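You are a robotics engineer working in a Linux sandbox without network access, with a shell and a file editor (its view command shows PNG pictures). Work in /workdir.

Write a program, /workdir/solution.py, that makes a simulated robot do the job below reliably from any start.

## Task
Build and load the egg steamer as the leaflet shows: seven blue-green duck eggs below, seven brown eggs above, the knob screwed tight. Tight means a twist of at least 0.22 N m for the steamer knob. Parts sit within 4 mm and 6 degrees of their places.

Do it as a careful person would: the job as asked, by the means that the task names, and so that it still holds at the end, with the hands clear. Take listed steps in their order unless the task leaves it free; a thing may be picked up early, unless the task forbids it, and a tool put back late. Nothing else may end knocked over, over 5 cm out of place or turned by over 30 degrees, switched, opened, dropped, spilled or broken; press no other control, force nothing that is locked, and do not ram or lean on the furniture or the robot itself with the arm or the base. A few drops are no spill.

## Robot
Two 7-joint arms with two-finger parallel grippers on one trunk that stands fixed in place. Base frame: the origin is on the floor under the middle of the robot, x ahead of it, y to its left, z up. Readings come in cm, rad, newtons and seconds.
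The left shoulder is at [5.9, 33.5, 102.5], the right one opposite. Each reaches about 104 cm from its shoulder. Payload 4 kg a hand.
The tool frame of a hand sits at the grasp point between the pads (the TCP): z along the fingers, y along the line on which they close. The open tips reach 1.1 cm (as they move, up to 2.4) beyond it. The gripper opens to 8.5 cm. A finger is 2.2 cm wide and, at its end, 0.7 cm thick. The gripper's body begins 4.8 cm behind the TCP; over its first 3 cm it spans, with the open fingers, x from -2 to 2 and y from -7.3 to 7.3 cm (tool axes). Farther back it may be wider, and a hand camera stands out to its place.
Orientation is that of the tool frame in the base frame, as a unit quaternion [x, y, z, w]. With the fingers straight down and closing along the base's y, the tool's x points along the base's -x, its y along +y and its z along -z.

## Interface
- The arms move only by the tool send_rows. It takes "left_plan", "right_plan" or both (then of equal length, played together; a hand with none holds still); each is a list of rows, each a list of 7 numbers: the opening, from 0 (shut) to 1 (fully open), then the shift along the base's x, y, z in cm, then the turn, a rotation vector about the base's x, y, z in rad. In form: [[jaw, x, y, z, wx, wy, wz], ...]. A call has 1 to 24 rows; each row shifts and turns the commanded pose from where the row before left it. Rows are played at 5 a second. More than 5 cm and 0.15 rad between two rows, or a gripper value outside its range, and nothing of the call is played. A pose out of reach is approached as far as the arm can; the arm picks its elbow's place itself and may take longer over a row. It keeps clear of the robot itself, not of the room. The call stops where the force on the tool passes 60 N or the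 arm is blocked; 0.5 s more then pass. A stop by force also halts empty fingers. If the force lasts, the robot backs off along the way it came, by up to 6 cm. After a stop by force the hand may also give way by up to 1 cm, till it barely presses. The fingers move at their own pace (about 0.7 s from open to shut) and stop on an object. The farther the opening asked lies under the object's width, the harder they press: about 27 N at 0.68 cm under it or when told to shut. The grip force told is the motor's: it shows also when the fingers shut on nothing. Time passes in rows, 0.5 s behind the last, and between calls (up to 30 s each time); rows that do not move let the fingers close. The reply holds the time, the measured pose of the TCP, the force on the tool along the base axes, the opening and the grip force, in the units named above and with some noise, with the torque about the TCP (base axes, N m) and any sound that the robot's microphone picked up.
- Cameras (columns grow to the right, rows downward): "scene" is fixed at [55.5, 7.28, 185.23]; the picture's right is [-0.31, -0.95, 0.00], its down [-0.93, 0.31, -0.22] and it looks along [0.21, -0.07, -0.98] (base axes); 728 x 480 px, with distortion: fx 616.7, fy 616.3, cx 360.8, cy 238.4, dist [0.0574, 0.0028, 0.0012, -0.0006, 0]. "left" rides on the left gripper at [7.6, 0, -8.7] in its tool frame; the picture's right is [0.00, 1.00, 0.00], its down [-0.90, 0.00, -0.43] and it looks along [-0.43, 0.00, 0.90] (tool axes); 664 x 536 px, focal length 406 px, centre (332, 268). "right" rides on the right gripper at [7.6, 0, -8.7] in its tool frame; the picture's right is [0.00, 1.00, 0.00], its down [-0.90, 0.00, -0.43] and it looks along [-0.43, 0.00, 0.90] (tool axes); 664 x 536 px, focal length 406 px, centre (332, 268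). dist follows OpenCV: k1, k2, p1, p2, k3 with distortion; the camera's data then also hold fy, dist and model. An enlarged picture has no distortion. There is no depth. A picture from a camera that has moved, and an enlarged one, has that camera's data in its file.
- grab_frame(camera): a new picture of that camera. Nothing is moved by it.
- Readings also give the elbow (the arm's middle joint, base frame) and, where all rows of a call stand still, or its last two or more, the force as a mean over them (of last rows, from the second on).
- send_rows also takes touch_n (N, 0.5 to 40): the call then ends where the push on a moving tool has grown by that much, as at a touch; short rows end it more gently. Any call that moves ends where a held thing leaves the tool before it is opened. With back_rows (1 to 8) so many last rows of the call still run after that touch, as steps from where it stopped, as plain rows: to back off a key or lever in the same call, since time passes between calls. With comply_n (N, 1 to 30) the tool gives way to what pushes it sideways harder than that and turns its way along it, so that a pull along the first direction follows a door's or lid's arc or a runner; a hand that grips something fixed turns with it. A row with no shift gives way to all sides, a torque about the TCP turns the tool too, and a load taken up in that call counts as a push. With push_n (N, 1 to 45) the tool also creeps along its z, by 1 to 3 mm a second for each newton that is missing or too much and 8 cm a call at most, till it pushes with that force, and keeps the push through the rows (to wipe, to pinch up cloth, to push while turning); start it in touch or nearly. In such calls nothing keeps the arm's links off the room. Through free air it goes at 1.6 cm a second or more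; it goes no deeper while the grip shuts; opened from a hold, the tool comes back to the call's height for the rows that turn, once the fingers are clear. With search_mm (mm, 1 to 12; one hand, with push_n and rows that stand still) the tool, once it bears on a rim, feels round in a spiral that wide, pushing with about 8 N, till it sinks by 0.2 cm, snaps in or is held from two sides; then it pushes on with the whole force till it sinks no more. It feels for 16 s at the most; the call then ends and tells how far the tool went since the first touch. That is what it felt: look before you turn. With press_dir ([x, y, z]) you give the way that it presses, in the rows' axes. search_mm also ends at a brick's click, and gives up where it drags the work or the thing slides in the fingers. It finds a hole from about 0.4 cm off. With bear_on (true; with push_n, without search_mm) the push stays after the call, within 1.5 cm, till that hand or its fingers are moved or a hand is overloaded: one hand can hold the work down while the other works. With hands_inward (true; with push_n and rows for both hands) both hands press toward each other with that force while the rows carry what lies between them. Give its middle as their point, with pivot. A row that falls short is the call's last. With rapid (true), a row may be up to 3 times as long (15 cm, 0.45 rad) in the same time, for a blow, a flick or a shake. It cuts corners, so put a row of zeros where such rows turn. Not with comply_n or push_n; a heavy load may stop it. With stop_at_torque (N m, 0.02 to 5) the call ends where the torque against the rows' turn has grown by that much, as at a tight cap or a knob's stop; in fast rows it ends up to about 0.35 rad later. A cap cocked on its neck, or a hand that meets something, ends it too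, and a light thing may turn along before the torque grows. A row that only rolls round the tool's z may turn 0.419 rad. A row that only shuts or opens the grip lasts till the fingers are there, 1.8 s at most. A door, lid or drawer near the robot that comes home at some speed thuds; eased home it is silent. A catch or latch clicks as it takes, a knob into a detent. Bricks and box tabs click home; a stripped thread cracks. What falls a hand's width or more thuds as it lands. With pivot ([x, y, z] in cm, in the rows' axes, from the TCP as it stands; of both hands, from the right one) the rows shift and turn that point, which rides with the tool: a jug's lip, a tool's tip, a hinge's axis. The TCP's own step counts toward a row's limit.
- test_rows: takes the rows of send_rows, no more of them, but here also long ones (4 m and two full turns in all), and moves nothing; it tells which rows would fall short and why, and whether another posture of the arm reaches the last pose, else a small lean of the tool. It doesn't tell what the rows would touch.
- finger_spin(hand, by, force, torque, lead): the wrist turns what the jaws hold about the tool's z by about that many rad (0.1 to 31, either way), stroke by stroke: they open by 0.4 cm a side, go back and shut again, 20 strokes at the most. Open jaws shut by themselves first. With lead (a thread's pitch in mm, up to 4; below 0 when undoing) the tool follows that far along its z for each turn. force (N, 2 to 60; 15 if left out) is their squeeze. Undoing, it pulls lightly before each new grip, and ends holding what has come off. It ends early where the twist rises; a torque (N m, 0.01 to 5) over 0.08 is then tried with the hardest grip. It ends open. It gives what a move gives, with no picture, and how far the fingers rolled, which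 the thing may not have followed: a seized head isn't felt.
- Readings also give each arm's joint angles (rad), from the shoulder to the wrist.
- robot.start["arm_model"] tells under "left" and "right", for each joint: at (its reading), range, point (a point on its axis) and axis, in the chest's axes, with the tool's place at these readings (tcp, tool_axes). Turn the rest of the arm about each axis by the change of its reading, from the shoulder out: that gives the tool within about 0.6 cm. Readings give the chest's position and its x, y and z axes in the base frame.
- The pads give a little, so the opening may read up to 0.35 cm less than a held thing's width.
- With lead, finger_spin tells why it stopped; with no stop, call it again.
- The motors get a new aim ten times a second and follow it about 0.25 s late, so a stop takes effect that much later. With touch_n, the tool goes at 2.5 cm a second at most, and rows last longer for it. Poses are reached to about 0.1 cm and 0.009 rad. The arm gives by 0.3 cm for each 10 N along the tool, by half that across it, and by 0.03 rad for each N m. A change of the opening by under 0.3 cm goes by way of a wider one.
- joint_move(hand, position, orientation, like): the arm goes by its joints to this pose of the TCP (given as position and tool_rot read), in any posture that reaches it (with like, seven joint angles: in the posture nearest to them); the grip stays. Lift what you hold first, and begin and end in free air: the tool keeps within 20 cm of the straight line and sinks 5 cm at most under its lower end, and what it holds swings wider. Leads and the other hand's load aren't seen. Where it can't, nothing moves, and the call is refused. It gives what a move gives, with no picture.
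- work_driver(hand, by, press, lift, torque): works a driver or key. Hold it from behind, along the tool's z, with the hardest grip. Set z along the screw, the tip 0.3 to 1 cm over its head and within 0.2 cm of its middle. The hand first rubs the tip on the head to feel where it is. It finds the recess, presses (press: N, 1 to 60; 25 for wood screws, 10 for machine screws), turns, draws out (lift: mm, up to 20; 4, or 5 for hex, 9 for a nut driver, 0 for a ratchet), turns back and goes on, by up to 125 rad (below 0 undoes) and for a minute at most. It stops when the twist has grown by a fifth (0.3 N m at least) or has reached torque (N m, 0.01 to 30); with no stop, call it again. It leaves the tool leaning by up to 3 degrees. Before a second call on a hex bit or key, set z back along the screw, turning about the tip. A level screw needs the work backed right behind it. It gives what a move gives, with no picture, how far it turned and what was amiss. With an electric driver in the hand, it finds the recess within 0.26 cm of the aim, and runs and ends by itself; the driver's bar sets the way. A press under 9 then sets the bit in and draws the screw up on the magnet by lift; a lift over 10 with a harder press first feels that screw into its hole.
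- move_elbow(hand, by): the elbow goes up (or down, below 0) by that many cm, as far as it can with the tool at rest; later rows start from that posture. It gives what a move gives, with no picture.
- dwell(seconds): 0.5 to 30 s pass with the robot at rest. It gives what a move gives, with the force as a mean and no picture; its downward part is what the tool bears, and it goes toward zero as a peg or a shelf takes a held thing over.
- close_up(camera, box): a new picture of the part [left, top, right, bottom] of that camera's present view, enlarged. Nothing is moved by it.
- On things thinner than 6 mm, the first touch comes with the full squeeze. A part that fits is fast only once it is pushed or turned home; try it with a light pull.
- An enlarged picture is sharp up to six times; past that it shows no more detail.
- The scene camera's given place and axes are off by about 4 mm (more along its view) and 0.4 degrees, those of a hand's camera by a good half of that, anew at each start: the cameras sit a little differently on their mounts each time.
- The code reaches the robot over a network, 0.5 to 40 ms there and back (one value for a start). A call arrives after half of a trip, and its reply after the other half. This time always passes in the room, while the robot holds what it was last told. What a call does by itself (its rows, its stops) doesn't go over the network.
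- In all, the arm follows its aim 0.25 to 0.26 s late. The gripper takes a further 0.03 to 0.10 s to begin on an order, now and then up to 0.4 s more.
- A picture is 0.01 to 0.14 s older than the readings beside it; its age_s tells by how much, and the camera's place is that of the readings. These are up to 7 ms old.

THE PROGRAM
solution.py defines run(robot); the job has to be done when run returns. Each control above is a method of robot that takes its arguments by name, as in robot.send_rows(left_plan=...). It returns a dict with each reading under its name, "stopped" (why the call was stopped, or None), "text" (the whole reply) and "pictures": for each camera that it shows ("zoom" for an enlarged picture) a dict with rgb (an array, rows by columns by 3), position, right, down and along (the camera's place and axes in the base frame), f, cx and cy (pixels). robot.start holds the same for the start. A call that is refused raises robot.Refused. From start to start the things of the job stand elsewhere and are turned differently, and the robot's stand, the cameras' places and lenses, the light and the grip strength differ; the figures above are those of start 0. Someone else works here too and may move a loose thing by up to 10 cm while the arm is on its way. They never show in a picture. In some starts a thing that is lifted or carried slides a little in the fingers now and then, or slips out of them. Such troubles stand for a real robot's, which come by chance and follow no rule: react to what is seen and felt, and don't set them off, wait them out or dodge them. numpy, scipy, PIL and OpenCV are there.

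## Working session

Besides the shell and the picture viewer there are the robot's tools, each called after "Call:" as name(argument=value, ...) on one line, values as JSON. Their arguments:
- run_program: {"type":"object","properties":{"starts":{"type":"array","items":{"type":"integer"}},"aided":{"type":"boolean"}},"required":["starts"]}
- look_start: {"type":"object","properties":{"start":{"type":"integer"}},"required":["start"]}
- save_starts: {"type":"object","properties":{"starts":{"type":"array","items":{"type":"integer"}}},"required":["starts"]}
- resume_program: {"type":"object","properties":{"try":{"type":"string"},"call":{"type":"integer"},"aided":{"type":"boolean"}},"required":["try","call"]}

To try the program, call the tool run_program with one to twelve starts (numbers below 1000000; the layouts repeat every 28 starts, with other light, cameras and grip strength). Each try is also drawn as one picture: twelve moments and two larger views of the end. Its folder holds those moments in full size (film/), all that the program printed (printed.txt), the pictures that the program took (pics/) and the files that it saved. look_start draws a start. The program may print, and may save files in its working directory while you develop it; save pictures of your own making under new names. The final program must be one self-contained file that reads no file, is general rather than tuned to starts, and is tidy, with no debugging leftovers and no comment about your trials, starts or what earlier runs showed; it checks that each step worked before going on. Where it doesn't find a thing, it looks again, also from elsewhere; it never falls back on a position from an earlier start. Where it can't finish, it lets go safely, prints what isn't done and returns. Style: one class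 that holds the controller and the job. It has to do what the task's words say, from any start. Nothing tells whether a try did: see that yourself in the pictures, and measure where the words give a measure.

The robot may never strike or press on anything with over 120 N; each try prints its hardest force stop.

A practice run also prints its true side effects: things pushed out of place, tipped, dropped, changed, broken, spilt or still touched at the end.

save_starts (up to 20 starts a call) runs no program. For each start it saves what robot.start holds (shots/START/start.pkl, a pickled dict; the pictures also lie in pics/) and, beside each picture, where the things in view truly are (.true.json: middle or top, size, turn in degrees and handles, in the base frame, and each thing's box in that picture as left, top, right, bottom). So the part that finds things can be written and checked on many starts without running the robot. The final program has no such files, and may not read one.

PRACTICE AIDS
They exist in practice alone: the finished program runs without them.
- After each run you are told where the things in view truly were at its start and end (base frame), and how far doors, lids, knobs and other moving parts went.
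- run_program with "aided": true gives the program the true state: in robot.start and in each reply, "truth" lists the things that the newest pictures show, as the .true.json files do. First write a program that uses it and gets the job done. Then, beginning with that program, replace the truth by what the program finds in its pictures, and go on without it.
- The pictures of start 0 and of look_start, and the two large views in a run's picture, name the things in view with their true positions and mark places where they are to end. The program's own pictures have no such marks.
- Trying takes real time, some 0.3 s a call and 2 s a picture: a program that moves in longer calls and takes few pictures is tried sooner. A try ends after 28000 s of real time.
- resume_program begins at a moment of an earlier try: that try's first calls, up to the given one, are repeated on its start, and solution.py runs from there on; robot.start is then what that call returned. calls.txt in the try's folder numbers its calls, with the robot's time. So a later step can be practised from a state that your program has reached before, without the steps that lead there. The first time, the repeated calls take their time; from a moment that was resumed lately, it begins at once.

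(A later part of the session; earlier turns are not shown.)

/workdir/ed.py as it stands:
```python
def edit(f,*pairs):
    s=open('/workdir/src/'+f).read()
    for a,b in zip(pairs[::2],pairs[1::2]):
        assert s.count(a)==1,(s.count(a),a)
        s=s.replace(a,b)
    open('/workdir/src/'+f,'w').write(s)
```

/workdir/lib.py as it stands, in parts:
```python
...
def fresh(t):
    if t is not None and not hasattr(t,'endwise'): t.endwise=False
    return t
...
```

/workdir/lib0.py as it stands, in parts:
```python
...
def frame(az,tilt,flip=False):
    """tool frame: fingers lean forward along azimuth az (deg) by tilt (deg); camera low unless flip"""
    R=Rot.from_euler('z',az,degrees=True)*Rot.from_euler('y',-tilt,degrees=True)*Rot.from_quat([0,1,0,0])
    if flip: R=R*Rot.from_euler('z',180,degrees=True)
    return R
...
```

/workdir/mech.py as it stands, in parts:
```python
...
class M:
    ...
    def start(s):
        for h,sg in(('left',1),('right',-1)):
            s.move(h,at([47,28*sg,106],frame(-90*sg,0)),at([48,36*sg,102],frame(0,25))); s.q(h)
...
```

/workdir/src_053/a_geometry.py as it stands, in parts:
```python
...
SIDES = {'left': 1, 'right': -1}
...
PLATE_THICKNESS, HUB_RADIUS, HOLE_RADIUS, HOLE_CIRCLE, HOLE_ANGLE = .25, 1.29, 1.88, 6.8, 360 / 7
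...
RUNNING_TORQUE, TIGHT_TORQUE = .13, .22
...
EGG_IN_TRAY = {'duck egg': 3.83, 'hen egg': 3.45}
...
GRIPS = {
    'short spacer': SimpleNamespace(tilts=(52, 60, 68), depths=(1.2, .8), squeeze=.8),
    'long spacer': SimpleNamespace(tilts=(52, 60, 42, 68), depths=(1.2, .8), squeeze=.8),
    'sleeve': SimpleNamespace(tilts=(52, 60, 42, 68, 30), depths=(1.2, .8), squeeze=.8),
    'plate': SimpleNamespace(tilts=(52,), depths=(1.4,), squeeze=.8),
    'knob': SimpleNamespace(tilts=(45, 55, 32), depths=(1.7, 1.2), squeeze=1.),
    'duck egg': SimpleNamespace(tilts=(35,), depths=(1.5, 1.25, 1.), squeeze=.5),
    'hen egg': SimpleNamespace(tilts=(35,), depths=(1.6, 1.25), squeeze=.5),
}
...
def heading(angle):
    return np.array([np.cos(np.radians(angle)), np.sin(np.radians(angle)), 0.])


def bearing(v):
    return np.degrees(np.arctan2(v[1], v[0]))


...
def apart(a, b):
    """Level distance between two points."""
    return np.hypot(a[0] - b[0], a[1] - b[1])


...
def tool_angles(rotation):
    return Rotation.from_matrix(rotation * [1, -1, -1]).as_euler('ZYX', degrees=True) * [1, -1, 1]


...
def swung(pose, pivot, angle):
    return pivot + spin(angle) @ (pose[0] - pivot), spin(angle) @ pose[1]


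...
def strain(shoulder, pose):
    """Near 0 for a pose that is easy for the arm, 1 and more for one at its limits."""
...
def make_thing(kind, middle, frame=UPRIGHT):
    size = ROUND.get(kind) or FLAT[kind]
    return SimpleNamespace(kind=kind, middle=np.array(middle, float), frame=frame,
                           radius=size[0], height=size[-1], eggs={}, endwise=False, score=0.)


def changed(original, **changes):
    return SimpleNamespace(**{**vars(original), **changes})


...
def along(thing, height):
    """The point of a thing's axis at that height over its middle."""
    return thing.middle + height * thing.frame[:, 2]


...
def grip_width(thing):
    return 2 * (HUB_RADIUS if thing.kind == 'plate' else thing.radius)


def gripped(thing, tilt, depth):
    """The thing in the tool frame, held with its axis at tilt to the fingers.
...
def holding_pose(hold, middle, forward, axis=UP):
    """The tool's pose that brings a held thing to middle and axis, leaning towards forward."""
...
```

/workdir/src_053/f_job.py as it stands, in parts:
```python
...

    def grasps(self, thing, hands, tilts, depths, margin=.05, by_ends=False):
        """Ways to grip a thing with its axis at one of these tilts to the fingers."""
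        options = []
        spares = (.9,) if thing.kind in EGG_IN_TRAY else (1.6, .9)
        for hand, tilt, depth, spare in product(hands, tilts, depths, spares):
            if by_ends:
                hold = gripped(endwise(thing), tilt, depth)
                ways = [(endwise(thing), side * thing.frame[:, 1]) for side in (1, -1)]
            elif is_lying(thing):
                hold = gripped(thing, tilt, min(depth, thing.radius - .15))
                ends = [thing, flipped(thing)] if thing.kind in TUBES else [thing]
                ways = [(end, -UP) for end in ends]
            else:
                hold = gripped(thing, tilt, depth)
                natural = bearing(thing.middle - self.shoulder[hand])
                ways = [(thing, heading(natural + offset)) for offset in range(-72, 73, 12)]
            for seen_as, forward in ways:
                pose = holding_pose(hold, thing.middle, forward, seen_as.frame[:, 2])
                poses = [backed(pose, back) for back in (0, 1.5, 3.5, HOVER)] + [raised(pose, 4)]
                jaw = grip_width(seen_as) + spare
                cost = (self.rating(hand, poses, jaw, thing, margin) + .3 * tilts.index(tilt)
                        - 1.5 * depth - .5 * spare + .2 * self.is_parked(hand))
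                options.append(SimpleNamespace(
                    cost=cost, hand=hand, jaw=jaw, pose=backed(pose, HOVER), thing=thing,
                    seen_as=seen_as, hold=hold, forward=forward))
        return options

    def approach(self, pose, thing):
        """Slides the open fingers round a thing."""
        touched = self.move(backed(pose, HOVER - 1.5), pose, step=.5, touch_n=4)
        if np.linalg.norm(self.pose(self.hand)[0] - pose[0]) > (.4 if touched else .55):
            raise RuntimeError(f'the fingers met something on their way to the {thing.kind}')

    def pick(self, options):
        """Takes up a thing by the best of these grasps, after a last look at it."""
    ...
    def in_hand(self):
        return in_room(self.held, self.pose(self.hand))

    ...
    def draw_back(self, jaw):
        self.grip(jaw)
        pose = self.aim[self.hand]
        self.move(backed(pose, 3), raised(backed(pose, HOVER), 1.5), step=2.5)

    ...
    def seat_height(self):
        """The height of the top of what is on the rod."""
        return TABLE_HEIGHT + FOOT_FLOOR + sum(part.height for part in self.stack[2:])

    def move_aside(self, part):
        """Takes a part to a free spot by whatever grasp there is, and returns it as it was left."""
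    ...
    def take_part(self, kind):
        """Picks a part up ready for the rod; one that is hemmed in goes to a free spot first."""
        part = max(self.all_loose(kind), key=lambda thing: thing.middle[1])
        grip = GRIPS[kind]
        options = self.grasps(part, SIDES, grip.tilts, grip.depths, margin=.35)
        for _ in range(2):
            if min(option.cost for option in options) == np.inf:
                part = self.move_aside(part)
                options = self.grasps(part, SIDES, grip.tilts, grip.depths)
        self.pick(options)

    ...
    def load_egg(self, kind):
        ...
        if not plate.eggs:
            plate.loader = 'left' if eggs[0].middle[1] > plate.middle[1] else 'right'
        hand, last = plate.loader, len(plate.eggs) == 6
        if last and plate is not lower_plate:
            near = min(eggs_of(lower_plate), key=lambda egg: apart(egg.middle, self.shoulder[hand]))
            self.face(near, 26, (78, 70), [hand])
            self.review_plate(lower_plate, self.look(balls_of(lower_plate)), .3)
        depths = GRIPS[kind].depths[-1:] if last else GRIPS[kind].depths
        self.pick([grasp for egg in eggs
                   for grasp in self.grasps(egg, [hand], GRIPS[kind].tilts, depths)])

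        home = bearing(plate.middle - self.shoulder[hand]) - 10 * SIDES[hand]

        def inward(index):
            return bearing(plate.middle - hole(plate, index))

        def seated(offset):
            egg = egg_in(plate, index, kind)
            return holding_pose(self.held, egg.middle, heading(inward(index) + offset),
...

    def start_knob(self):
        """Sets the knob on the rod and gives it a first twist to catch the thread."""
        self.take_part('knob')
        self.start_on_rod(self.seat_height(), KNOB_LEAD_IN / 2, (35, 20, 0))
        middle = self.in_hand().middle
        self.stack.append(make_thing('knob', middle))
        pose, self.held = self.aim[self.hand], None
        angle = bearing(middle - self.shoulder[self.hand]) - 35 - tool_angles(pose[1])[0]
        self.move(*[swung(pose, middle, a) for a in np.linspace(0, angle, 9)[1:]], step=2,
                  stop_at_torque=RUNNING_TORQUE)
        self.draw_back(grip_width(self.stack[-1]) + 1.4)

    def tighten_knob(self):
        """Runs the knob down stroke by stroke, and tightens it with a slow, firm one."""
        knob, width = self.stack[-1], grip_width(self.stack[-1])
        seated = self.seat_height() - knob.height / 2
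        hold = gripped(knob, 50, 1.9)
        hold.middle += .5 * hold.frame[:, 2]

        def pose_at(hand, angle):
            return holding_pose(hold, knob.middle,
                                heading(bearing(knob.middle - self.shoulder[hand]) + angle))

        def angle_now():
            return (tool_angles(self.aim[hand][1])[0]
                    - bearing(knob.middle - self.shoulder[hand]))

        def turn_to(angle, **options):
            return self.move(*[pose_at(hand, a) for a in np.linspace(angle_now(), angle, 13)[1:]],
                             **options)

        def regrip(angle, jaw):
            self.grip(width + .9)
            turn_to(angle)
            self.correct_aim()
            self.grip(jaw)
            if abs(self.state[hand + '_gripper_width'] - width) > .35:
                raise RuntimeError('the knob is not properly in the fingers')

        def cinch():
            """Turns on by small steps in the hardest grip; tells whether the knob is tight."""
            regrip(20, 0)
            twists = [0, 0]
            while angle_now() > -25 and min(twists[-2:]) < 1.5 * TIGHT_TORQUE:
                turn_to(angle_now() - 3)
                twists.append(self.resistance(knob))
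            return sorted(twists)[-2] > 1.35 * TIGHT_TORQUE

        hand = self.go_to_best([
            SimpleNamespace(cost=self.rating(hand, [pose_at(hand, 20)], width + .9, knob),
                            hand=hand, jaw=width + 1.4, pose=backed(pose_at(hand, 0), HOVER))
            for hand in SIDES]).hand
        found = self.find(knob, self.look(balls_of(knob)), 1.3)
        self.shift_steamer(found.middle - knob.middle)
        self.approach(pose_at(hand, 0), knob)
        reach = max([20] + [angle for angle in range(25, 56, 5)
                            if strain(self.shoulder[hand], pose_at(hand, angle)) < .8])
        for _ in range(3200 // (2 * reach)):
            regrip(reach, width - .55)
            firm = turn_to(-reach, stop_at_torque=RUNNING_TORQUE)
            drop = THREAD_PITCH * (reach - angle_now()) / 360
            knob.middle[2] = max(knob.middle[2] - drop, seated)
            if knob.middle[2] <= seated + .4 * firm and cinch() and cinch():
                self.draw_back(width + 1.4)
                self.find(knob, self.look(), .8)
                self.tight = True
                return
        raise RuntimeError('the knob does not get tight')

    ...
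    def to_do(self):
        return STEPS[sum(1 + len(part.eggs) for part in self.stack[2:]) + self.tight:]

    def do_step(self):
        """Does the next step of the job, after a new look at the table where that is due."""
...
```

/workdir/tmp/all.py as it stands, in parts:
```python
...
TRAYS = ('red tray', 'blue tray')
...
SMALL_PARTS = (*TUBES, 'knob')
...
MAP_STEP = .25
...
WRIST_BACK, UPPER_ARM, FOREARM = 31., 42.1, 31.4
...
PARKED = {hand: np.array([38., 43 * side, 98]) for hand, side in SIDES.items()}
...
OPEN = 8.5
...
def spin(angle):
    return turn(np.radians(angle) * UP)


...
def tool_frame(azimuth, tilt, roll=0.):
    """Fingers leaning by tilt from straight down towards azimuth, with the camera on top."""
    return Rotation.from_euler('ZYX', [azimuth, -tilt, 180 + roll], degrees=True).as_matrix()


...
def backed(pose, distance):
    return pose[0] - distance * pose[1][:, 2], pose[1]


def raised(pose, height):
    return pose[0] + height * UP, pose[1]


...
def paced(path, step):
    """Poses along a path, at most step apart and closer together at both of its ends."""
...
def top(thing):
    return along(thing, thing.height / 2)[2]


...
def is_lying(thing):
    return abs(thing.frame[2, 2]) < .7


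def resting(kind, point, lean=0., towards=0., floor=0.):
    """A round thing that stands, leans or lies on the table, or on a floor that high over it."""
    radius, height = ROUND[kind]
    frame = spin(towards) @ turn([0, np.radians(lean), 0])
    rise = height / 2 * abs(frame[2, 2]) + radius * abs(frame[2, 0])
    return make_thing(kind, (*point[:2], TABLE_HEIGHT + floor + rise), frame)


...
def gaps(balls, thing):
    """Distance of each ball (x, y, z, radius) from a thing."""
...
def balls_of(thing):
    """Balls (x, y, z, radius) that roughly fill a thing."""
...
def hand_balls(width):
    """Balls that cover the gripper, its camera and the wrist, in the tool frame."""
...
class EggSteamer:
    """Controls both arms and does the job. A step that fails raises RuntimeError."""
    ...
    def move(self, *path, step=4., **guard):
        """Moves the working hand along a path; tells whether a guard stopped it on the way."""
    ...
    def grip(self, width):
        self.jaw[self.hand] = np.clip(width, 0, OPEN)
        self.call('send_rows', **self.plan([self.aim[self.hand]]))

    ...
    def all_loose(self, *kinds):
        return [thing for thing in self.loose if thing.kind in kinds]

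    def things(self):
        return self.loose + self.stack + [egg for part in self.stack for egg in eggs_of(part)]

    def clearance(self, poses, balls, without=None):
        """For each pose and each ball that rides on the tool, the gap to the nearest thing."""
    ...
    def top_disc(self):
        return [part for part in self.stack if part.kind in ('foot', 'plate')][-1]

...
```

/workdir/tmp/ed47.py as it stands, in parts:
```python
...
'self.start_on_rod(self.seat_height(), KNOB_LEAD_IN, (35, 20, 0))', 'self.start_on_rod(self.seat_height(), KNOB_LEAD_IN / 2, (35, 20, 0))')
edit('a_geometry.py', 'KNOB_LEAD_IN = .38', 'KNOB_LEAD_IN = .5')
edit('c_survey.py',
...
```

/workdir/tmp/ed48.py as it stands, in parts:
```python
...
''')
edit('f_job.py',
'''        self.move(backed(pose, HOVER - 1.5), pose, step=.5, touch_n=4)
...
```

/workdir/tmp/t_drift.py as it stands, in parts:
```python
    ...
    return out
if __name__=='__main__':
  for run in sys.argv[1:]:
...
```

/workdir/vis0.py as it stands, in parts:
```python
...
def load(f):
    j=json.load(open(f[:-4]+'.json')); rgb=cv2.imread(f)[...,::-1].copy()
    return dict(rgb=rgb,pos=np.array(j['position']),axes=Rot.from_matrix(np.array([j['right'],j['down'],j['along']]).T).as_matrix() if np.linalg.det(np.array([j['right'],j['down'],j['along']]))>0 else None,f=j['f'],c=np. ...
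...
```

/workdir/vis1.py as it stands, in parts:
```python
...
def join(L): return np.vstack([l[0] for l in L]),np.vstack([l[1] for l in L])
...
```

```bash
cd /workdir; cat > tmp/e1.py <<'EOF'
from ed import edit
edit('a_geometry.py', "'duck egg': SimpleNamespace(tilts=(35,)", "'duck egg': SimpleNamespace(tilts=(35, 42, 48, 54)",
 "'hen egg': SimpleNamespace(tilts=(35,)", "'hen egg': SimpleNamespace(tilts=(35, 42, 48, 54)",
 "'plate': SimpleNamespace(tilts=(52,)", "'plate': SimpleNamespace(tilts=(52, 60)",
 "tilts=(45, 55, 32)", "tilts=(45, 55, 32, 65)")
edit('f_job.py', '''    def grasps(self, thing, hands, tilts, depths, margin=.05, by_ends=False):''', '''    def grasps(self, thing, hands, tilts, depths, margin=.05, by_ends=False):''',
'''    def approach(self, pose, thing):''', '''    def effort_at_rod(self, hand, hold):
        """The strain of building in a thing that is held in this way."""
        rod, shoulder = self.stack[1], self.shoulder[hand]
        forward = heading(bearing(rod.middle - shoulder))
        if hold.kind in EGG_IN_TRAY:
            middle, swing = self.top_disc().middle - HOLE_CIRCLE * forward, .65 * HOLE_ANGLE
        else:
            middle, swing = along(rod, (rod.height + hold.height) / 2 + 1.5), 20 * (hold.kind == 'knob')
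        return strain(shoulder, swung(holding_pose(hold, middle, forward), rod.middle, swing))

    def fitting_grasps(self, thing, hands, depths, margin=.05):
        """The grasps with which a thing can also be built in, at the cost of both."""
        options = []
        for hand, (rank, tilt) in product(hands, enumerate(GRIPS[thing.kind].tilts)):
            effort = self.effort_at_rod(hand, gripped(thing, tilt, depths[0]))
            if effort < .9:
                options += [changed(grasp, cost=grasp.cost + .3 * rank + 6 * max(effort - .55, 0))
                            for grasp in self.grasps(thing, [hand], [tilt], depths, margin)]
        return options

    def approach(self, pose, thing):''',
'''        grip = GRIPS[kind]
        options = self.grasps(part, SIDES, grip.tilts, grip.depths, margin=.35)
        for _ in range(2):
            if min(option.cost for option in options) == np.inf:
                part = self.move_aside(part)
                options = self.grasps(part, SIDES, grip.tilts, grip.depths)
''', '''        options = self.fitting_grasps(part, SIDES, GRIPS[kind].depths, margin=.35)
        for _ in range(2):
            if all(option.cost == np.inf for option in options):
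                part = self.move_aside(part)
                options = self.fitting_grasps(part, SIDES, GRIPS[kind].depths)
''',
'''        self.pick([grasp for egg in eggs
                   for grasp in self.grasps(egg, [hand], GRIPS[kind].tilts, depths)])
''', '''        self.pick([grasp for egg in eggs for grasp in self.fitting_grasps(egg, [hand], depths)])
''',
'''    def start_knob(self):''', '''    def leeway(self, knob):
        """How far the hand on the knob can be swung to either side of the arm's own direction."""
        pose, shoulder = self.aim[self.hand], self.shoulder[self.hand]
        straight = swung(pose, knob.middle, -self.angle_on(knob))
        return max([20] + [angle for angle in range(25, 56, 5)
                           if strain(shoulder, swung(straight, knob.middle, angle)) < .8])

    def angle_on(self, knob):
        """How far the hand on the knob is swung from the arm's own direction."""
        return (tool_angles(self.aim[self.hand][1])[0]
                - bearing(knob.middle - self.shoulder[self.hand]))

    def start_knob(self):''',
'''        middle = self.in_hand().middle
        self.stack.append(make_thing('knob', middle))
        pose, self.held = self.aim[self.hand], None
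        angle = bearing(middle - self.shoulder[self.hand]) - 35 - tool_angles(pose[1])[0]
        self.move(*[swung(pose, middle, a) for a in np.linspace(0, angle, 9)[1:]], step=2,
                  stop_at_torque=RUNNING_TORQUE)
        self.draw_back(grip_width(self.stack[-1]) + 1.4)
''', '''        knob, pose = make_thing('knob', self.in_hand().middle), self.aim[self.hand]
        self.stack.append(knob)
        self.held, angle = None, -min(self.leeway(knob), 35) - self.angle_on(knob)
        self.move(*[swung(pose, knob.middle, a) for a in np.linspace(0, angle, 9)[1:]], step=2,
                  stop_at_torque=RUNNING_TORQUE)
        self.draw_back(grip_width(knob) + 1.4)
''',
'''        hold = gripped(knob, 50, 1.9)
''', '''        distance = min(apart(knob.middle, shoulder) for shoulder in self.shoulder.values())
        hold = gripped(knob, np.interp(distance, (89, 96), (50, 62)), 1.9)
''',
'''        def angle_now():
            return (tool_angles(self.aim[hand][1])[0]
                    - bearing(knob.middle - self.shoulder[hand]))

''', '',
'''            return self.move(*[pose_at(hand, a) for a in np.linspace(angle_now(), angle, 13)[1:]],
                             **options)
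''', '''            angles = np.linspace(self.angle_on(knob), angle, 13)[1:]
            return self.move(*[pose_at(hand, a) for a in angles], **options)
''',
"while angle_now() > -25", "while self.angle_on(knob) > -25", "turn_to(angle_now() - 3)", "turn_to(self.angle_on(knob) - 3)",
'''        reach = max([20] + [angle for angle in range(25, 56, 5)
                            if strain(self.shoulder[hand], pose_at(hand, angle)) < .8])
''', '''        reach = self.leeway(knob)
''', "(reach - angle_now())", "(reach - self.angle_on(knob))")
EOF
./py tmp/e1.py; ./mk; awk 'length>100' src/[a-w]*.py; grep -n angle_now src/*.py; python3 - <<'EOF'
import json
for c in ['scene']:
    t=json.load(open('/workdir/shots/3/pics/000_scene.true.json'))
    print(len(t['things'])); print([ (x['name'],x['centre'],x['yaw']) for x in t['things'] if 'egg' not in x['name'] or 'plate' in x['name']])
EOF
nproc; free -g | head -2
```

```text
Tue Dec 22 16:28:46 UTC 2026
            middle, swing = along(rod, (rod.height + hold.height) / 2 + 1.5), 20 * (hold.kind == 'knob')
16
[('steamer foot', [82.6, 1.5, 83.1], -180.0), ('short spacer', [55.0, -11.0, 75.1], 19.0), ('egg plate', [82.9, 29.7, 75.0], -175.0), ('long spacer', [59.0, -5.0, 77.5], 178.0)]
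2
               total        used        free      shared  buff/cache   available
Mem:               3           0           3           0           0           3
```

Call:
save_starts(starts=[14,15,16,17,18,19,20,21,22,23,24,25,26,27])

```text
shots/14: start.pkl, pics/000_scene.true.json, pics/000_right.true.json, pics/000_left.true.json
shots/15: start.pkl, pics/000_scene.true.json, pics/000_right.true.json, pics/000_left.true.json
shots/16: start.pkl, pics/000_scene.true.json, pics/000_right.true.json, pics/000_left.true.json
shots/17: start.pkl, pics/000_scene.true.json, pics/000_right.true.json, pics/000_left.true.json
shots/18: start.pkl, pics/000_scene.true.json, pics/000_right.true.json, pics/000_left.true.json
shots/19: start.pkl, pics/000_scene.true.json, pics/000_right.true.json, pics/000_left.true.json
shots/20: start.pkl, pics/000_scene.true.json, pics/000_right.true.json, pics/000_left.true.json
shots/21: start.pkl, pics/000_scene.true.json, pics/000_right.true.json, pics/000_left.true.json
shots/22: start.pkl, pics/000_scene.true.json, pics/000_right.true.json, pics/000_left.true.json
shots/23: start.pkl, pics/000_scene.true.json, pics/000_right.true.json, pics/000_left.true.json
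shots/24: start.pkl, pics/000_scene.true.json, pics/000_right.true.json, pics/000_left.true.json
shots/25: start.pkl, pics/000_scene.true.json, pics/000_right.true.json, pics/000_left.true.json
shots/26: start.pkl, pics/000_scene.true.json, pics/000_right.true.json, pics/000_left.true.json
shots/27: start.pkl, pics/000_scene.true.json, pics/000_right.true.json, pics/000_left.true.json
```

```bash
cd /workdir; cat > tmp/e1.py <<'EOF'
from ed import edit
edit('f_job.py', '''        if hold.kind in EGG_IN_TRAY:
            middle, swing = self.top_disc().middle - HOLE_CIRCLE * forward, .65 * HOLE_ANGLE
        else:
            middle, swing = along(rod, (rod.height + hold.height) / 2 + 1.5), 20 * (hold.kind == 'knob')
''', '''        middle, swing = along(rod, (rod.height + hold.height) / 2 + 1.5), 20 * (hold.kind == 'knob')
        if hold.kind in EGG_IN_TRAY:
            middle, swing = self.top_disc().middle - HOLE_CIRCLE * forward, .65 * HOLE_ANGLE
''')
EOF
./py tmp/e1.py; ./mk
cat > tmp/fake.py <<'EOF'
import sys, copy, traceback, re
from lib import *
def layouts():
    out={}
    for f in sorted(glob.glob('runs/0[3-9]*/state_0_*.pkl')):
        s=int(re.search(r'start(\d+)',f).group(1)); run=f.split('/')[1]
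        if s%28 not in out or out[s%28].split('/')[1]!=run: out[s%28]=f
    return out
class Refused(Exception): pass
class Fake(EggSteamer):
    def __init__(self,f):
        vars(self).update(pickle.load(open(f,'rb'))); self.robot=self; self.Refused=Refused
        self.shunned=[]; self.chosen=self.aim['left']; self.notes=[]; self.maxlen=0
        for t in self.loose+self.stack: fresh(t)
        for h in SIDES: self.aim[h]=(PARKED[h].copy(),tool_frame(0,0)); self.wound[h]=0.
    def pose(self,h): return self.aim[h]
    def test_rows(self,**k): return {'text':''}
    def call(self,*a,**k): pass
    def move(self,*path,step=4.,**g):
        for p in paced([self.aim[self.hand],*path],step):
            L=np.linalg.norm(backed(p,WRIST_BACK)[0]-self.shoulder[self.hand])
            if L>self.maxlen: self.maxlen=L; self.where=[f.name for f in traceback.extract_stack()][-3:-1]
        self.aim[self.hand]=path[-1]; return 'stop_at_torque' in g
    def grip(self,w): self.jaw[self.hand]=np.clip(w,0,OPEN); self.state[self.hand+'_gripper_width']=3.54 if not self.held else grip_width(self.held)
    def check_hold(self):
        if self.held: self.state[self.hand+'_gripper_width']=grip_width(self.held)
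    def overruns(self,p): return False
    def elbow_run(self,p): return len(p)
    def is_twisted(self,*a): return False
    def is_wound_up(self): return False
    def eased(self,p): return p
    def untwist(self,pose,like=None): self.aim[self.hand]=pose; self.wound[self.hand]=0.; return True
    def look(self,b=None): return None
    def find(self,t,*a,**k): return changed(t)
    def review_hold(self,v): pass
    def survey(self,k): pass
    def resistance(self,k): return .5
    def lower(self,height,step,**g):
        if self.held.kind not in EGG_IN_TRAY: height=max(height,top(self.stack[1])-.5 if self.held.kind=='knob' else self.seat_height())
        return EggSteamer.lower(self,height,step,**g)
    def move_aside(self,p): self.notes.append('aside'); return EggSteamer.move_aside(self,p)
    def pick(self,o):
        EggSteamer.pick(self,o); self.notes.append(f"{self.hand[0]}{np.degrees(np.arccos(-self.held.frame[2,2])):.0f}")
    def step(self):
        kind=self.to_do()[0]; self.notes=[]; self.maxlen=0; ok=True
        try: self.do_step()
        except (RuntimeError,ValueError) as e:
            ok=False; self.notes.append('FAIL '+str(e)+str([f.name for f in traceback.extract_tb(sys.exc_info()[2])][2:]))
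        return ok,f"{kind[:5]}:{','.join(self.notes)}"+(f" LEN {self.maxlen:.1f} {self.where}" if self.maxlen>72.4 else '')
    def skip(self):
        kind=self.to_do()[0]; t=max(self.all_loose(kind),key=lambda t:t.middle[1]); self.loose=[o for o in self.loose if o is not t]
        if kind in EGG_IN_TRAY: p=self.top_disc(); p.eggs[len(p.eggs)]=kind
        else: self.stack.append(make_thing(kind,(*self.stack[1].middle[:2],self.seat_height()+t.height/2),spin(np.random.uniform(0,360))))
    def shift(self,d):
        for t in self.loose+self.stack: t.middle=t.middle+[*d,0]
        self.room=np.roll(self.room,np.rint(np.array(d)/MAP_STEP).astype(int),(0,1))
if __name__=='__main__':
    L=layouts(); print(sorted(L))
    for a in sys.argv[1:]:
        n,dx,dy=map(int,a.split(',')); j=Fake(L[n]); j.shift((dx,dy)); t0=time.time(); out=[]
        while j.to_do():
            ok,s=j.step(); out.append(s)
            if not ok: break
        print(a,j.stack[0].middle[:2],f'{time.time()-t0:.0f}s',' '.join(out),flush=True)
EOF
export OMP_NUM_THREADS=1 OPENBLAS_NUM_THREADS=1; (./py tmp/fake.py 27,0,0 27,2,-2 > tmp/o1.txt &  ./py tmp/fake.py 21,0,0 21,7,0 > tmp/o2.txt; wait); cat tmp/o1.txt tmp/o2.txt
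```

```text
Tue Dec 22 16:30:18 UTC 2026
[0, 1, 2, 3, 4, 5, 6, 7, 8, 9, 10, 11, 12, 13, 14, 15, 16, 17, 18, 21, 27]
27,0,0 [91.68 -4.  ] 33s short:r52 plate:l52 duck :l48 duck :l48 duck :l48 duck :l48 duck :l48 duck :l48 duck :l48 long :r52 plate:r52 hen e:r42 hen e:r42 hen e:r42 hen e:r42 hen e:r42 hen e:r42 hen e:r42 sleev:l52 knob:r55 tight:
27,2,-2 [93.68 -6.  ] 23s short:r52 plate:l60 duck :l54 duck :l54 duck :l54 duck :l54 duck :l54 duck :l54 duck :l54 long :r52 plate:r52 hen e:r48 hen e:r48 hen e:r48 hen e:r48 hen e:r48 hen e:r48 hen e:r42 sleev:r52 knob:r55 tight:
[0, 1, 2, 3, 4, 5, 6, 7, 8, 9, 10, 11, 12, 13, 14, 15, 16, 17, 18, 21, 27]
21,0,0 [85.9   5.88] 36s short:r52 plate:l52 duck :l35 duck :l35 duck :l35 duck :l35 duck :l35 duck :l35 duck :l35 long :l52 plate:r52 hen e:r35 hen e:r35 hen e:r35 hen e:r35 hen e:r35 hen e:r35 hen e:r35 sleev:r52 knob:r45 tight:
21,7,0 [92.9   5.88] 29s short:l52 plate:l52 duck :l42 duck :l42 duck :l42 duck :l42 duck :l42 duck :l42 duck :l42 long :l52 plate:r60 hen e:r54 hen e:r54 hen e:r54 hen e:r54 hen e:r54 hen e:r54 hen e:r54 sleev:l52 knob:aside,r30,r65 tight:
```

```bash
cd /workdir; cat > tmp/fake2.py <<'EOF'
import sys; sys.path.insert(0,'tmp')
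from fake import *
L=layouts()
def case(seed):
    rng=np.random.default_rng(seed); np.random.seed(seed)
    n=rng.choice(sorted(L)); j=Fake(L[n]); x=j.stack[0].middle[0]
    j.shift((np.clip(rng.uniform(-3,7),74-x,93-x),rng.uniform(-3,3)))
    j.loose=[t for t in j.loose if t.kind not in SMALL_PARTS]
    for kind in SMALL_PARTS:
        while True:
            p=rng.uniform((48,-48),(j.stack[0].middle[0]+3,48)); lying=rng.random()<.2 and kind!='knob'
            t=resting(kind,p,90*lying,rng.uniform(0,360))
            edge=min(o.middle[0] for o in j.all_loose(*TRAYS))-9
            if p[0]>edge and all(gaps(balls_of(t),o).min()>.8 for o in j.things()): break
        j.loose.append(t)
    return n,j,rng
if __name__=='__main__':
  for seed in (range(*map(int,sys.argv[1].split(':'))) if ':' in sys.argv[1] else map(int,sys.argv[1].split(','))):
    n,j,rng=case(seed); out=[]; t0=time.time(); ok=True
    while j.to_do():
        kind=j.to_do()[0]
        if kind in EGG_IN_TRAY and rng.random()<.88: j.skip(); continue
        t=j.all_loose(kind); ok,s=j.step(); out.append(s)
        if not ok:
            if t: out.append(f'{t[0].middle} {is_lying(t[0])}')
            break
    print(seed,n,'ok' if ok else 'BAD',j.stack[0].middle[:2].round(),f'{time.time()-t0:.0f}s',' '.join(out),flush=True)
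EOF
export OMP_NUM_THREADS=1 OPENBLAS_NUM_THREADS=1; (timeout 500 ./py tmp/fake2.py 0:50 > tmp/o1.txt 2>&1 &  timeout 500 ./py tmp/fake2.py 50:100 > tmp/o2.txt 2>&1; wait); cat tmp/o1.txt tmp/o2.txt | wc -l; cat tmp/o1.txt tmp/o2.txt | grep -c aside;  cat tmp/o1.txt tmp/o2.txt | grep "BAD\|LEN\|Error" | cut -c1-420
```

```text
28
0
AttributeError: 'types.SimpleNamespace' object has no attribute 'loader'
AttributeError: 'types.SimpleNamespace' object has no attribute 'loader'
```

```bash
cd /workdir; sed -i "s/p=self.top_disc(); p.eggs\[len(p.eggs)\]=kind/p=self.top_disc(); p.loader='left' if kind=='duck egg' else 'right'; s=SIDES[p.loader]; n=len(p.eggs)+1; p.eggs={(s*(i+1))%7:kind for i in range(n)}; p.frame=spin(bearing(p.middle-self.shoulder[p.loader])-10*s+180)/" tmp/fake.py
export OMP_NUM_THREADS=1 OPENBLAS_NUM_THREADS=1; (timeout 550 ./py tmp/fake2.py 100:150 > tmp/o1.txt 2>&1 &  timeout 550 ./py tmp/fake2.py 150:200 > tmp/o2.txt 2>&1; wait); cat tmp/o1.txt tmp/o2.txt | wc -l; cat tmp/o1.txt tmp/o2.txt | grep -c aside;  cat tmp/o1.txt tmp/o2.txt | grep "BAD\|LEN\|Error" | cut -c1-420; head -5 tmp/o1.txt
```

```text
99
26
125 9 BAD [87. -6.] 2s short:aside,FAIL no pose for this step can be reached['thread', 'take_part', 'move_aside', 'move_aside', 'pick', 'pick', 'go_to_best'] [ 78.49 -26.85  75.1 ] False
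154 6 ok [84.  3.] 12s short:l52 LEN 72.4 ['travel', 'follow'] plate:l52 duck :l35 duck :l35 long :r52 plate:r52 sleev:r52 knob:r45 tight:
194 21 ok [92.  4.] 9s short:l52 LEN 72.5 ['travel', 'follow'] plate:l52 duck :l35 long :r52 plate:r52 hen e:r48 sleev:l52 knob:r55 tight:
100 16 ok [80. -0.] 9s short:r52 plate:l52 duck :l35 long :l52 plate:r52 sleev:r52 knob:l45 tight:
101 6 ok [81.  7.] 9s short:aside,r20,r60 plate:l52 duck :l35 long :r68 plate:r52 sleev:r52 knob:r45 tight:
102 9 ok [87. -4.] 11s short:r52 plate:l52 long :l52 plate:r52 hen e:r35 hen e:r35 sleev:l52 knob:l45 tight:
103 11 ok [76. -1.] 11s short:l68 plate:l52 duck :l35 long :aside,r75,r52 plate:r52 hen e:r35 sleev:aside,r20,r52 knob:r45 tight:
104 14 ok [90. -1.] 16s short:r52 plate:l52 duck :l42 duck :l42 long :r52 plate:r52 hen e:r42 hen e:r42 sleev:r52 knob:l55 tight:
```

```bash
cd /workdir; cat > tmp/t.py <<'EOF'
import sys; sys.path.insert(0,'tmp')
from fake2 import *
n,j,rng=case(125); t=j.all_loose('short spacer')[0]
print(sorted((round(gaps(balls_of(t),o).min(),1),o.kind,tuple((o.middle-t.middle).round(1))) for o in j.things() if o is not t)[:5])
for hand in SIDES:
  for tilt in (0,15,30,52):
    hold=gripped(t,tilt,.7); r=[]
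    for off in range(-108,109,18):
        pose=holding_pose(hold,t.middle,heading(bearing(t.middle-j.shoulder[hand])+off)); poses=[backed(pose,b) for b in (0,1.5,3.5,6)]+[raised(pose,4)]
        r.append(f"{j.clearance(poses,hand_balls(2.8),t).min():.1f}/{max(strain(j.shoulder[hand],p) for p in poses):.1f}")
    print(hand,tilt,*r)
EOF
./py tmp/t.py; ./mk
```

```text
[(np.float64(1.1), 'long spacer', (np.float64(1.2), np.float64(3.2), np.float64(-0.2))), (np.float64(2.3), 'blue tray', (np.float64(-9.2), np.float64(-5.8), np.float64(0.1))), (np.float64(3.7), 'hen egg', (np.float64(-6.6), np.float64(0.1), np.float64(2.3))), (np.float64(6.0), 'hen egg', (np.float64(-6.5), np.float64(-6.1), np.float64(2.3))), (np.float64(7.8), 'sleeve', (np.float64(2.7), np.float64(9.4), np.float64(1.1)))]
left 0 -0.6/65.1 -0.5/64.1 -0.2/63.0 -0.1/62.1 -0.2/61.4 -0.0/60.9 -0.3/60.8 -0.6/60.9 -0.6/61.4 -0.5/62.1 -0.4/63.0 0.2/64.1 -0.2/65.1
left 15 -0.6/102.2 -0.5/68.2 -0.3/44.4 0.2/30.4 -0.3/21.9 -0.7/17.4 -0.4/16.1 -0.6/17.4 -0.6/21.9 -0.3/30.4 -0.1/44.4 -0.5/68.2 -0.5/102.2
left 30 -0.6/161.2 -0.5/79.5 -0.3/35.1 0.1/15.8 -0.2/7.4 -1.3/4.2 -1.0/3.4 -0.7/4.2 -0.5/7.4 -0.5/15.8 -0.7/35.1 -1.4/79.5 -0.5/161.2
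left 52 -0.6/296.0 -0.5/111.6 -5.0/31.8 -0.2/8.3 -0.3/1.9 -1.4/0.5 -2.3/0.3 -2.4/0.5 -1.7/1.9 -2.5/8.3 -2.3/31.8 -1.9/111.6 -1.6/296.0
right 0 -0.0/1.5 -0.2/1.5 -0.1/1.4 -0.2/1.4 -0.5/1.3 -0.6/1.3 -0.6/1.3 -0.5/1.3 -0.1/1.3 0.1/1.4 -0.2/1.4 -0.1/1.5 0.4/1.5
right 15 -0.1/3.5 -0.0/1.7 -0.6/0.7 -0.4/0.3 -0.5/0.2 -0.6/0.1 -0.5/0.1 -0.2/0.1 -0.1/0.2 -0.7/0.3 -0.1/0.7 0.5/1.7 0.6/3.5
right 30 -0.2/7.9 0.3/2.4 -0.8/0.5 -1.4/0.1 -0.7/0.1 -0.6/0.0 -0.5/0.0 -0.7/0.0 -1.2/0.1 -1.1/0.1 -0.0/0.5 0.4/2.4 0.6/7.9
right 52 -2.1/22.7 0.0/5.1 -0.7/0.5 -2.2/0.2 -2.4/0.1 -2.4/0.0 -2.0/0.0 -2.1/0.0 -2.4/0.1 -1.7/0.2 -1.3/0.5 -0.6/5.1 0.6/22.7
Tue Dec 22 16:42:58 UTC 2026
```

Call:
run_program(starts=[21,27,49,55,83,54], aided=true)

```text
start 21: the program ran to its end; ended at 1122 s after 636 calls; force stops 0; side effects: none; picture: runs/058_start21/film.png
truly, at the start (base frame, cm): steamer foot middle [85.7, 5.8, 83.1], turned 177.0 degrees; short spacer middle [72.1, 17.0, 75.1], turned 39.0 degrees; duck egg middle [61.1, 44.4, 77.8], turned 8.0 degrees; duck egg middle [61.0, 38.2, 77.8], turned -9.0 degrees; duck egg middle [61.0, 32.0, 77.8], turned 9.0 degrees; duck egg middle [61.0, 25.8, 77.8], turned 24.0 degrees; duck egg middle [66.6, 41.3, 77.9], turned 6.0 degrees; duck egg middle [66.6, 35.1, 77.8], turned 180.0 degrees; duck egg middle [66.6, 28.9, 77.9], turned -7.0 degrees; egg plate middle [85.6, 35.9, 75.0], turned -134.0 degrees; long spacer middle [69.5, -8.8, 76.7], turned -62.0 degrees; hen egg middle [62.7, -17.6, 77.4], turned 90.0 degrees; hen egg middle [62.8, -23.8, 77.5], turned -42.0 degrees; hen egg middle [62.9, -30.0, 77.5], turned 44.0 degrees; hen egg middle [63.0, -36.2, 77.4], turned -146.0 degrees; hen egg middle [68.4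, -20.6, 77.5], turned 20.0 degrees
truly, at the end (base frame, cm): steamer foot middle [85.8, 5.8, 83.1], turned 177.0 degrees; short spacer middle [85.8, 5.8, 75.9], turned 75.0 degrees; duck egg middle [83.1, -0.5, 78.7], turned -146.0 degrees; duck egg middle [89.0, -0.3, 78.7], turned 149.0 degrees; duck egg middle [90.9, 10.2, 78.7], turned -47.0 degrees; duck egg middle [85.4, 12.5, 78.8], turned 87.0 degrees; duck egg middle [80.3, 9.7, 78.7], turned 173.0 degrees; duck egg middle [79.2, 3.9, 78.8], turned -162.0 degrees; duck egg middle [92.4, 4.6, 78.7], turned -49.0 degrees; egg plate middle [85.8, 5.7, 78.0], turned 131.0 degrees; long spacer middle [85.8, 5.7, 81.7], turned -133.0 degrees; hen egg middle [83.1, -0.4, 85.8], turned -138.0 degrees; hen egg middle [89.0, -0.2, 85.8], turned 60.0 degrees; hen egg middle [90.9, 10.3, 85.8], turned -39.0 degrees; hen egg middle [85.5, 12.6, 85.8], turned 131.0 degrees; hen egg middle [92.5, 4.6, 85.8], turned -37.0 degrees
The steamer is built.

start 27: the program ran to its end; ended at 1032 s after 533 calls; force stops 0; side effects: none; picture: runs/058_start27/film.png
truly, at the start (base frame, cm): steamer foot middle [91.6, -4.1, 83.1], turned -113.0 degrees; short spacer middle [63.1, -8.5, 75.1], turned -37.0 degrees; duck egg middle [68.1, 30.8, 77.8], turned 9.0 degrees; duck egg middle [68.1, 24.6, 77.8], turned -9.0 degrees; duck egg middle [68.1, 18.4, 77.8], turned 9.0 degrees; duck egg middle [68.1, 12.2, 77.8], turned 24.0 degrees; duck egg middle [73.7, 27.7, 77.9], turned 6.0 degrees; duck egg middle [73.7, 21.5, 77.8], turned 180.0 degrees; duck egg middle [73.7, 15.3, 77.9], turned -6.0 degrees; egg plate middle [92.8, 25.9, 75.0], turned -84.0 degrees; long spacer middle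 [62.0, 18.5, 76.7], turned 179.0 degrees; hen egg middle [66.1, -24.5, 77.4], turned 88.0 degrees; hen egg middle [65.9, -30.7, 77.5], turned -44.0 degrees; hen egg middle [65.8, -36.9, 77.5], turned 41.0 degrees; hen egg middle [65.6, -43.1, 77.4], turned -148.0 degrees; hen egg middle [71.6, -27.8, 77.5], turned 18.0 degrees
truly, at the end (base frame, cm): steamer foot middle [91.6, -4.1, 83.1], turned -113.0 degrees; short spacer middle [91.6, -4.1, 75.9], turned 5.0 degrees; duck egg middle [91.1, 2.7, 78.8], turned 58.0 degrees; duck egg middle [98.3, -5.2, 78.8], turned 38.0 degrees; duck egg middle [94.9, -10.0, 78.7], turned 12.0 degrees; duck egg middle [86.0, -0.2, 78.7], turned 153.0 degrees; duck egg middle [73.9, 27.6, 77.9], turned -47.0 degrees; duck egg middle [85.0, -6.0, 78.7], turned -43.0 degrees; duck egg middle [89.0, -10.4, 78.7], turned 150.0 degrees; egg plate middle [91.6, -4.1, 78.0], turned -73.0 degrees; long spacer middle [62.0, 18.5, 76.7], turned 179.0 degrees; hen egg middle [66.1, -24.5, 77.4], turned 88.0 degrees; hen egg middle [65.9, -30.7, 77.5], turned -44.0 degrees; hen egg middle [65.8, -36.9, 77.5], turned 41.0 degrees; hen egg middle [65.6, -43.1, 77.4], turned -148.0 degrees; hen egg middle [71.6, -27.8, 77.5], turned 18.0 degrees
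Setback: the left hand did not get where it was sent.
Setback: no pose for this step can be reached.
Setback: no pose for this step can be reached.
Setback: no pose for this step can be reached.
Setback: no pose for this step can be reached.
Not done: duck egg, long spacer, plate, hen egg, hen egg, hen egg, hen egg, hen egg, hen egg, hen egg, sleeve, knob, tightening

start 49: the program ran to its end; ended at 1427 s after 795 calls; force stops 0; side effects: none; picture: runs/058_start49/film.png
truly, at the start (base frame, cm): steamer foot middle [85.7, 5.8, 83.1], turned 177.0 degrees; short spacer middle [72.1, 17.0, 75.1], turned 39.0 degrees; duck egg middle [61.1, 44.4, 77.8], turned 8.0 degrees; duck egg middle [61.0, 38.2, 77.8], turned -9.0 degrees; duck egg middle [61.0, 32.0, 77.8], turned 9.0 degrees; duck egg middle [61.0, 25.8, 77.8], turned 24.0 degrees; duck egg middle [66.6, 41.3, 77.9], turned 6.0 degrees; duck egg middle [66.6, 35.1, 77.8], turned 180.0 degrees; duck egg middle [66.6, 28.9, 77.9], turned -7.0 degrees; egg plate middle [85.6, 35.9, 75.0], turned -134.0 degrees; long spacer middle [69.5, -8.8, 76.7], turned -62.0 degrees; hen egg middle [62.7, -17.6, 77.4], turned 90.0 degrees; hen egg middle [62.8, -23.8, 77.5], turned -42.0 degrees; hen egg middle [62.9, -30.0, 77.5], turned 44.0 degrees; hen egg middle [63.0, -36.2, 77.4], turned -146.0 degrees; hen egg middle [68.4, -20.6, 77.5], turned 20.0 degrees
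truly, at the end (base frame, cm): steamer foot middle [85.7, 5.8, 83.1], turned 177.0 degrees; short spacer middle [85.8, 5.8, 75.9], turned 74.0 degrees; duck egg middle [82.8, -0.4, 78.7], turned -77.0 degrees; duck egg middle [88.7, -0.4, 78.7], turned -120.0 degrees; duck egg middle [91.0, 10.1, 78.7], turned -60.0 degrees; duck egg middle [85.7, 12.5, 78.7], turned 95.0 degrees; duck egg middle [80.3, 9.9, 78.7], turned -12.0 degrees; duck egg middle [79.1, 4.2, 78.7], turned 171.0 degrees; duck egg middle [92.3, 4.3, 78.7], turned -49.0 degrees; egg plate middle [85.7, 5.7, 78.0], turned 129.0 degrees; long spacer middle [85.8, 5.7, 81.7], turned 176.0 degrees; hen egg middle [82.9, -0.4, 85.8], turned 151.0 degrees; hen egg middle [88.8, -0.3, 85.8], turned -51.0 degrees; hen egg middle [91.0, 10.2, 85.8], turned 134.0 degrees; hen egg middle [85.6, 12.6, 85.8], turned 126.0 degrees; hen egg middle [92.4, 4.4, 85.8], turned 132.0 degrees
Setback: the short spacer is not properly in the fingers.
Setback: the plate does not reach its seat.
The steamer is built.

start 55: the program ran to its end; ended at 1240 s after 693 calls; force stops 0; side effects: none; picture: runs/058_start55/film.png
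truly, at the start (base frame, cm): steamer foot middle [91.6, -4.1, 83.1], turned -113.0 degrees; short spacer middle [63.1, -8.5, 75.1], turned -37.0 degrees; duck egg middle [68.1, 30.8, 77.8], turned 9.0 degrees; duck egg middle [68.1, 24.6, 77.8], turned -9.0 degrees; duck egg middle [68.1, 18.4, 77.8], turned 9.0 degrees; duck egg middle [68.1, 12.2, 77.8], turned 24.0 degrees; duck egg middle [73.7, 27.7, 77.9], turned 6.0 degrees; duck egg middle [73.7, 21.5, 77.8], turned 180.0 degrees; duck egg middle [73.7, 15.3, 77.9], turned -6.0 degrees; egg plate middle [92.8, 25.9, 75.0], turned -84.0 degrees; long spacer middle [62.0, 18.5, 76.7], turned 179.0 degrees; hen egg middle [66.1, -24.5, 77.4], turned 88.0 degrees; hen egg middle [65.9, -30.7, 77.5], turned -44.0 degrees; hen egg middle [65.8, -36.9, 77.5], turned 41.0 degrees; hen egg middle [65.6, -43.1, 77.4], turned -148.0 degrees; hen egg middle [71.6, -27.8, 77.5], turned 18.0 degrees
truly, at the end (base frame, cm): steamer foot middle [91.6, -4.1, 83.1], turned -113.0 degrees; short spacer middle [91.7, -4.1, 75.9], turned -4.0 degrees; duck egg middle [97.2, -0.2, 78.7], turned -128.0 degrees; duck egg middle [98.2, -6.0, 78.7], turned -114.0 degrees; duck egg middle [94.2, -10.4, 78.7], turned -135.0 degrees; duck egg middle [92.0, 2.6, 78.8], turned 91.0 degrees; duck egg middle [86.5, 0.4, 78.7], turned 3.0 degrees; duck egg middle [84.9, -5.3, 78.7], turned 154.0 degrees; duck egg middle [88.3, -10.1, 78.7], turned 159.0 degrees; egg plate middle [91.6, -4.1, 78.0], turned 177.0 degrees; long spacer middle [91.7, -4.2, 81.7], turned 47.0 degrees; hen egg middle [88.3, -10.0, 85.8], turned 61.0 degrees; hen egg middle [94.2, -10.4, 85.8], turned 7.0 degrees; hen egg middle [97.2, -0.2, 85.8], turned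 -34.0 degrees; hen egg middle [92.1, 2.7, 85.8], turned 180.0 degrees; hen egg middle [98.1, -6.0, 85.8], turned -29.0 degrees
The steamer is built.

start 83: the program ran to its end; ended at 1186 s after 601 calls; force stops 0; side effects: none; picture: runs/058_start83/film.png
truly, at the start (base frame, cm): steamer foot middle [91.6, -4.1, 83.1], turned -113.0 degrees; short spacer middle [63.1, -8.5, 75.1], turned -37.0 degrees; duck egg middle [68.1, 30.8, 77.8], turned 9.0 degrees; duck egg middle [68.1, 24.6, 77.8], turned -9.0 degrees; duck egg middle [68.1, 18.4, 77.8], turned 9.0 degrees; duck egg middle [68.1, 12.2, 77.8], turned 24.0 degrees; duck egg middle [73.7, 27.7, 77.9], turned 6.0 degrees; duck egg middle [73.7, 21.5, 77.8], turned 180.0 degrees; duck egg middle [73.7, 15.3, 77.9], turned -6.0 degrees; egg plate middle [92.8, 25.9, 75.0], turned -84.0 degrees; long spacer middle [62.0, 18.5, 76.7], turned 179.0 degrees; hen egg middle [66.1, -24.5, 77.4], turned 88.0 degrees; hen egg middle [65.9, -30.7, 77.5], turned -44.0 degrees; hen egg middle [65.8, -36.9, 77.5], turned 41.0 degrees; hen egg middle [65.6, -43.1, 77.4], turned -148.0 degrees; hen egg middle [71.6, -27.8, 77.5], turned 18.0 degrees
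truly, at the end (base frame, cm): steamer foot middle [91.6, -4.1, 83.1], turned -113.0 degrees; short spacer middle [91.6, -4.1, 75.9], turned -11.0 degrees; duck egg middle [96.7, 0.3, 78.8], turned 38.0 degrees; duck egg middle [98.2, -5.4, 78.7], turned -159.0 degrees; duck egg middle [94.7, -10.1, 78.7], turned -146.0 degrees; duck egg middle [86.1, -0.1, 78.8], turned 113.0 degrees; duck egg middle [73.6, 27.8, 77.8], turned -42.0 degrees; duck egg middle [85.0, -5.9, 78.8], turned 84.0 degrees; duck egg middle [88.9, -10.4, 78.7], turned 159.0 degrees; egg plate middle [91.5, -4.1, 78.0], turned -126.0 degrees; long spacer middle [62.0, 18.5, 76.7], turned 179.0 degrees; hen egg middle [66.1, -24.5, 77.4], turned 88.0 degrees; hen egg middle [65.9, -30.7, 77.5], turned -44.0 degrees; hen egg middle [65.8, -36.9, 77.5], turned 41.0 degrees; hen egg middle [65.6, -43.1, 77.4], turned -148.0 degrees; hen egg middle [71.6, -27.8, 77.5], turned 18.0 degrees
Setback: the left hand did not get where it was sent.
Setback: the duck egg is not where it was expected.
Setback: no pose for this step can be reached.
Setback: no pose for this step can be reached.
Setback: no pose for this step can be reached.
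Setback: no pose for this step can be reached.
Not done: duck egg, long spacer, plate, hen egg, hen egg, hen egg, hen egg, hen egg, hen egg, hen egg, sleeve, knob, tightening

start 54: the program ran to its end; ended at 1916 s after 1091 calls; force stops 0; side effects: none; picture: runs/058_start54/film.png
truly, at the start (base frame, cm): steamer foot middle [86.5, -3.3, 83.1], turned 102.0 degrees; short spacer middle [69.5, -6.1, 75.9], turned 14.0 degrees; duck egg middle [63.3, 35.6, 77.8], turned 19.0 degrees; duck egg middle [64.4, 29.5, 77.8], turned 1.0 degrees; duck egg middle [65.5, 23.4, 77.8], turned 19.0 degrees; duck egg middle [66.7, 17.3, 77.8], turned 34.0 degrees; duck egg middle [69.4, 33.5, 77.9], turned 17.0 degrees; duck egg middle [70.5, 27.4, 77.8], turned -170.0 degrees; duck egg middle [71.6, 21.3, 77.9], turned 4.0 degrees; egg plate middle [89.5, 23.1, 75.0], turned 94.0 degrees; long spacer middle [59.9, -12.7, 76.7], turned 6.0 degrees; hen egg middle [63.5, -24.1, 77.4], turned 97.0 degrees; hen egg middle [64.2, -30.3, 77.5], turned -36.0 degrees; hen egg middle [65.0, -36.4, 77.5], turned 50.0 degrees; hen egg middle [65.8, -42.6, 77.4], turned -139.0 degrees; hen egg middle [69.4, -26.5, 77.5], turned 27.0 degrees
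truly, at the end (base frame, cm): steamer foot middle [86.6, -3.3, 83.1], turned 102.0 degrees; short spacer middle [86.7, -3.3, 75.9], turned 40.0 degrees; duck egg middle [92.1, 0.6, 78.7], turned 57.0 degrees; duck egg middle [89.3, -9.6, 78.7], turned -128.0 degrees; duck egg middle [93.2, -5.1, 78.7], turned -48.0 degrees; duck egg middle [86.9, 3.4, 78.7], turned 118.0 degrees; duck egg middle [81.5, 1.1, 78.7], turned 15.0 degrees; duck egg middle [79.9, -4.6, 78.7], turned 21.0 degrees; duck egg middle [83.4, -9.3, 78.7], turned -125.0 degrees; egg plate middle [86.6, -3.4, 78.0], turned 23.0 degrees; long spacer middle [86.7, -3.4, 81.7], turned -94.0 degrees; hen egg middle [83.3, -9.2, 85.8], turned 15.0 degrees; hen egg middle [89.2, -9.5, 85.8], turned -156.0 degrees; hen egg middle [92.1, 0.7, 85.8], turned -72.0 degrees; hen egg middle [86.9, 3.5, 85.8], turned 43.0 degrees; hen egg middle [93.1, -5.1, 85.8], turned -31.0 degrees
Setback: no pose for this step can be reached.
Setback: no pose for this step can be reached.
Setback: no pose for this step can be reached.
The steamer is built.
```

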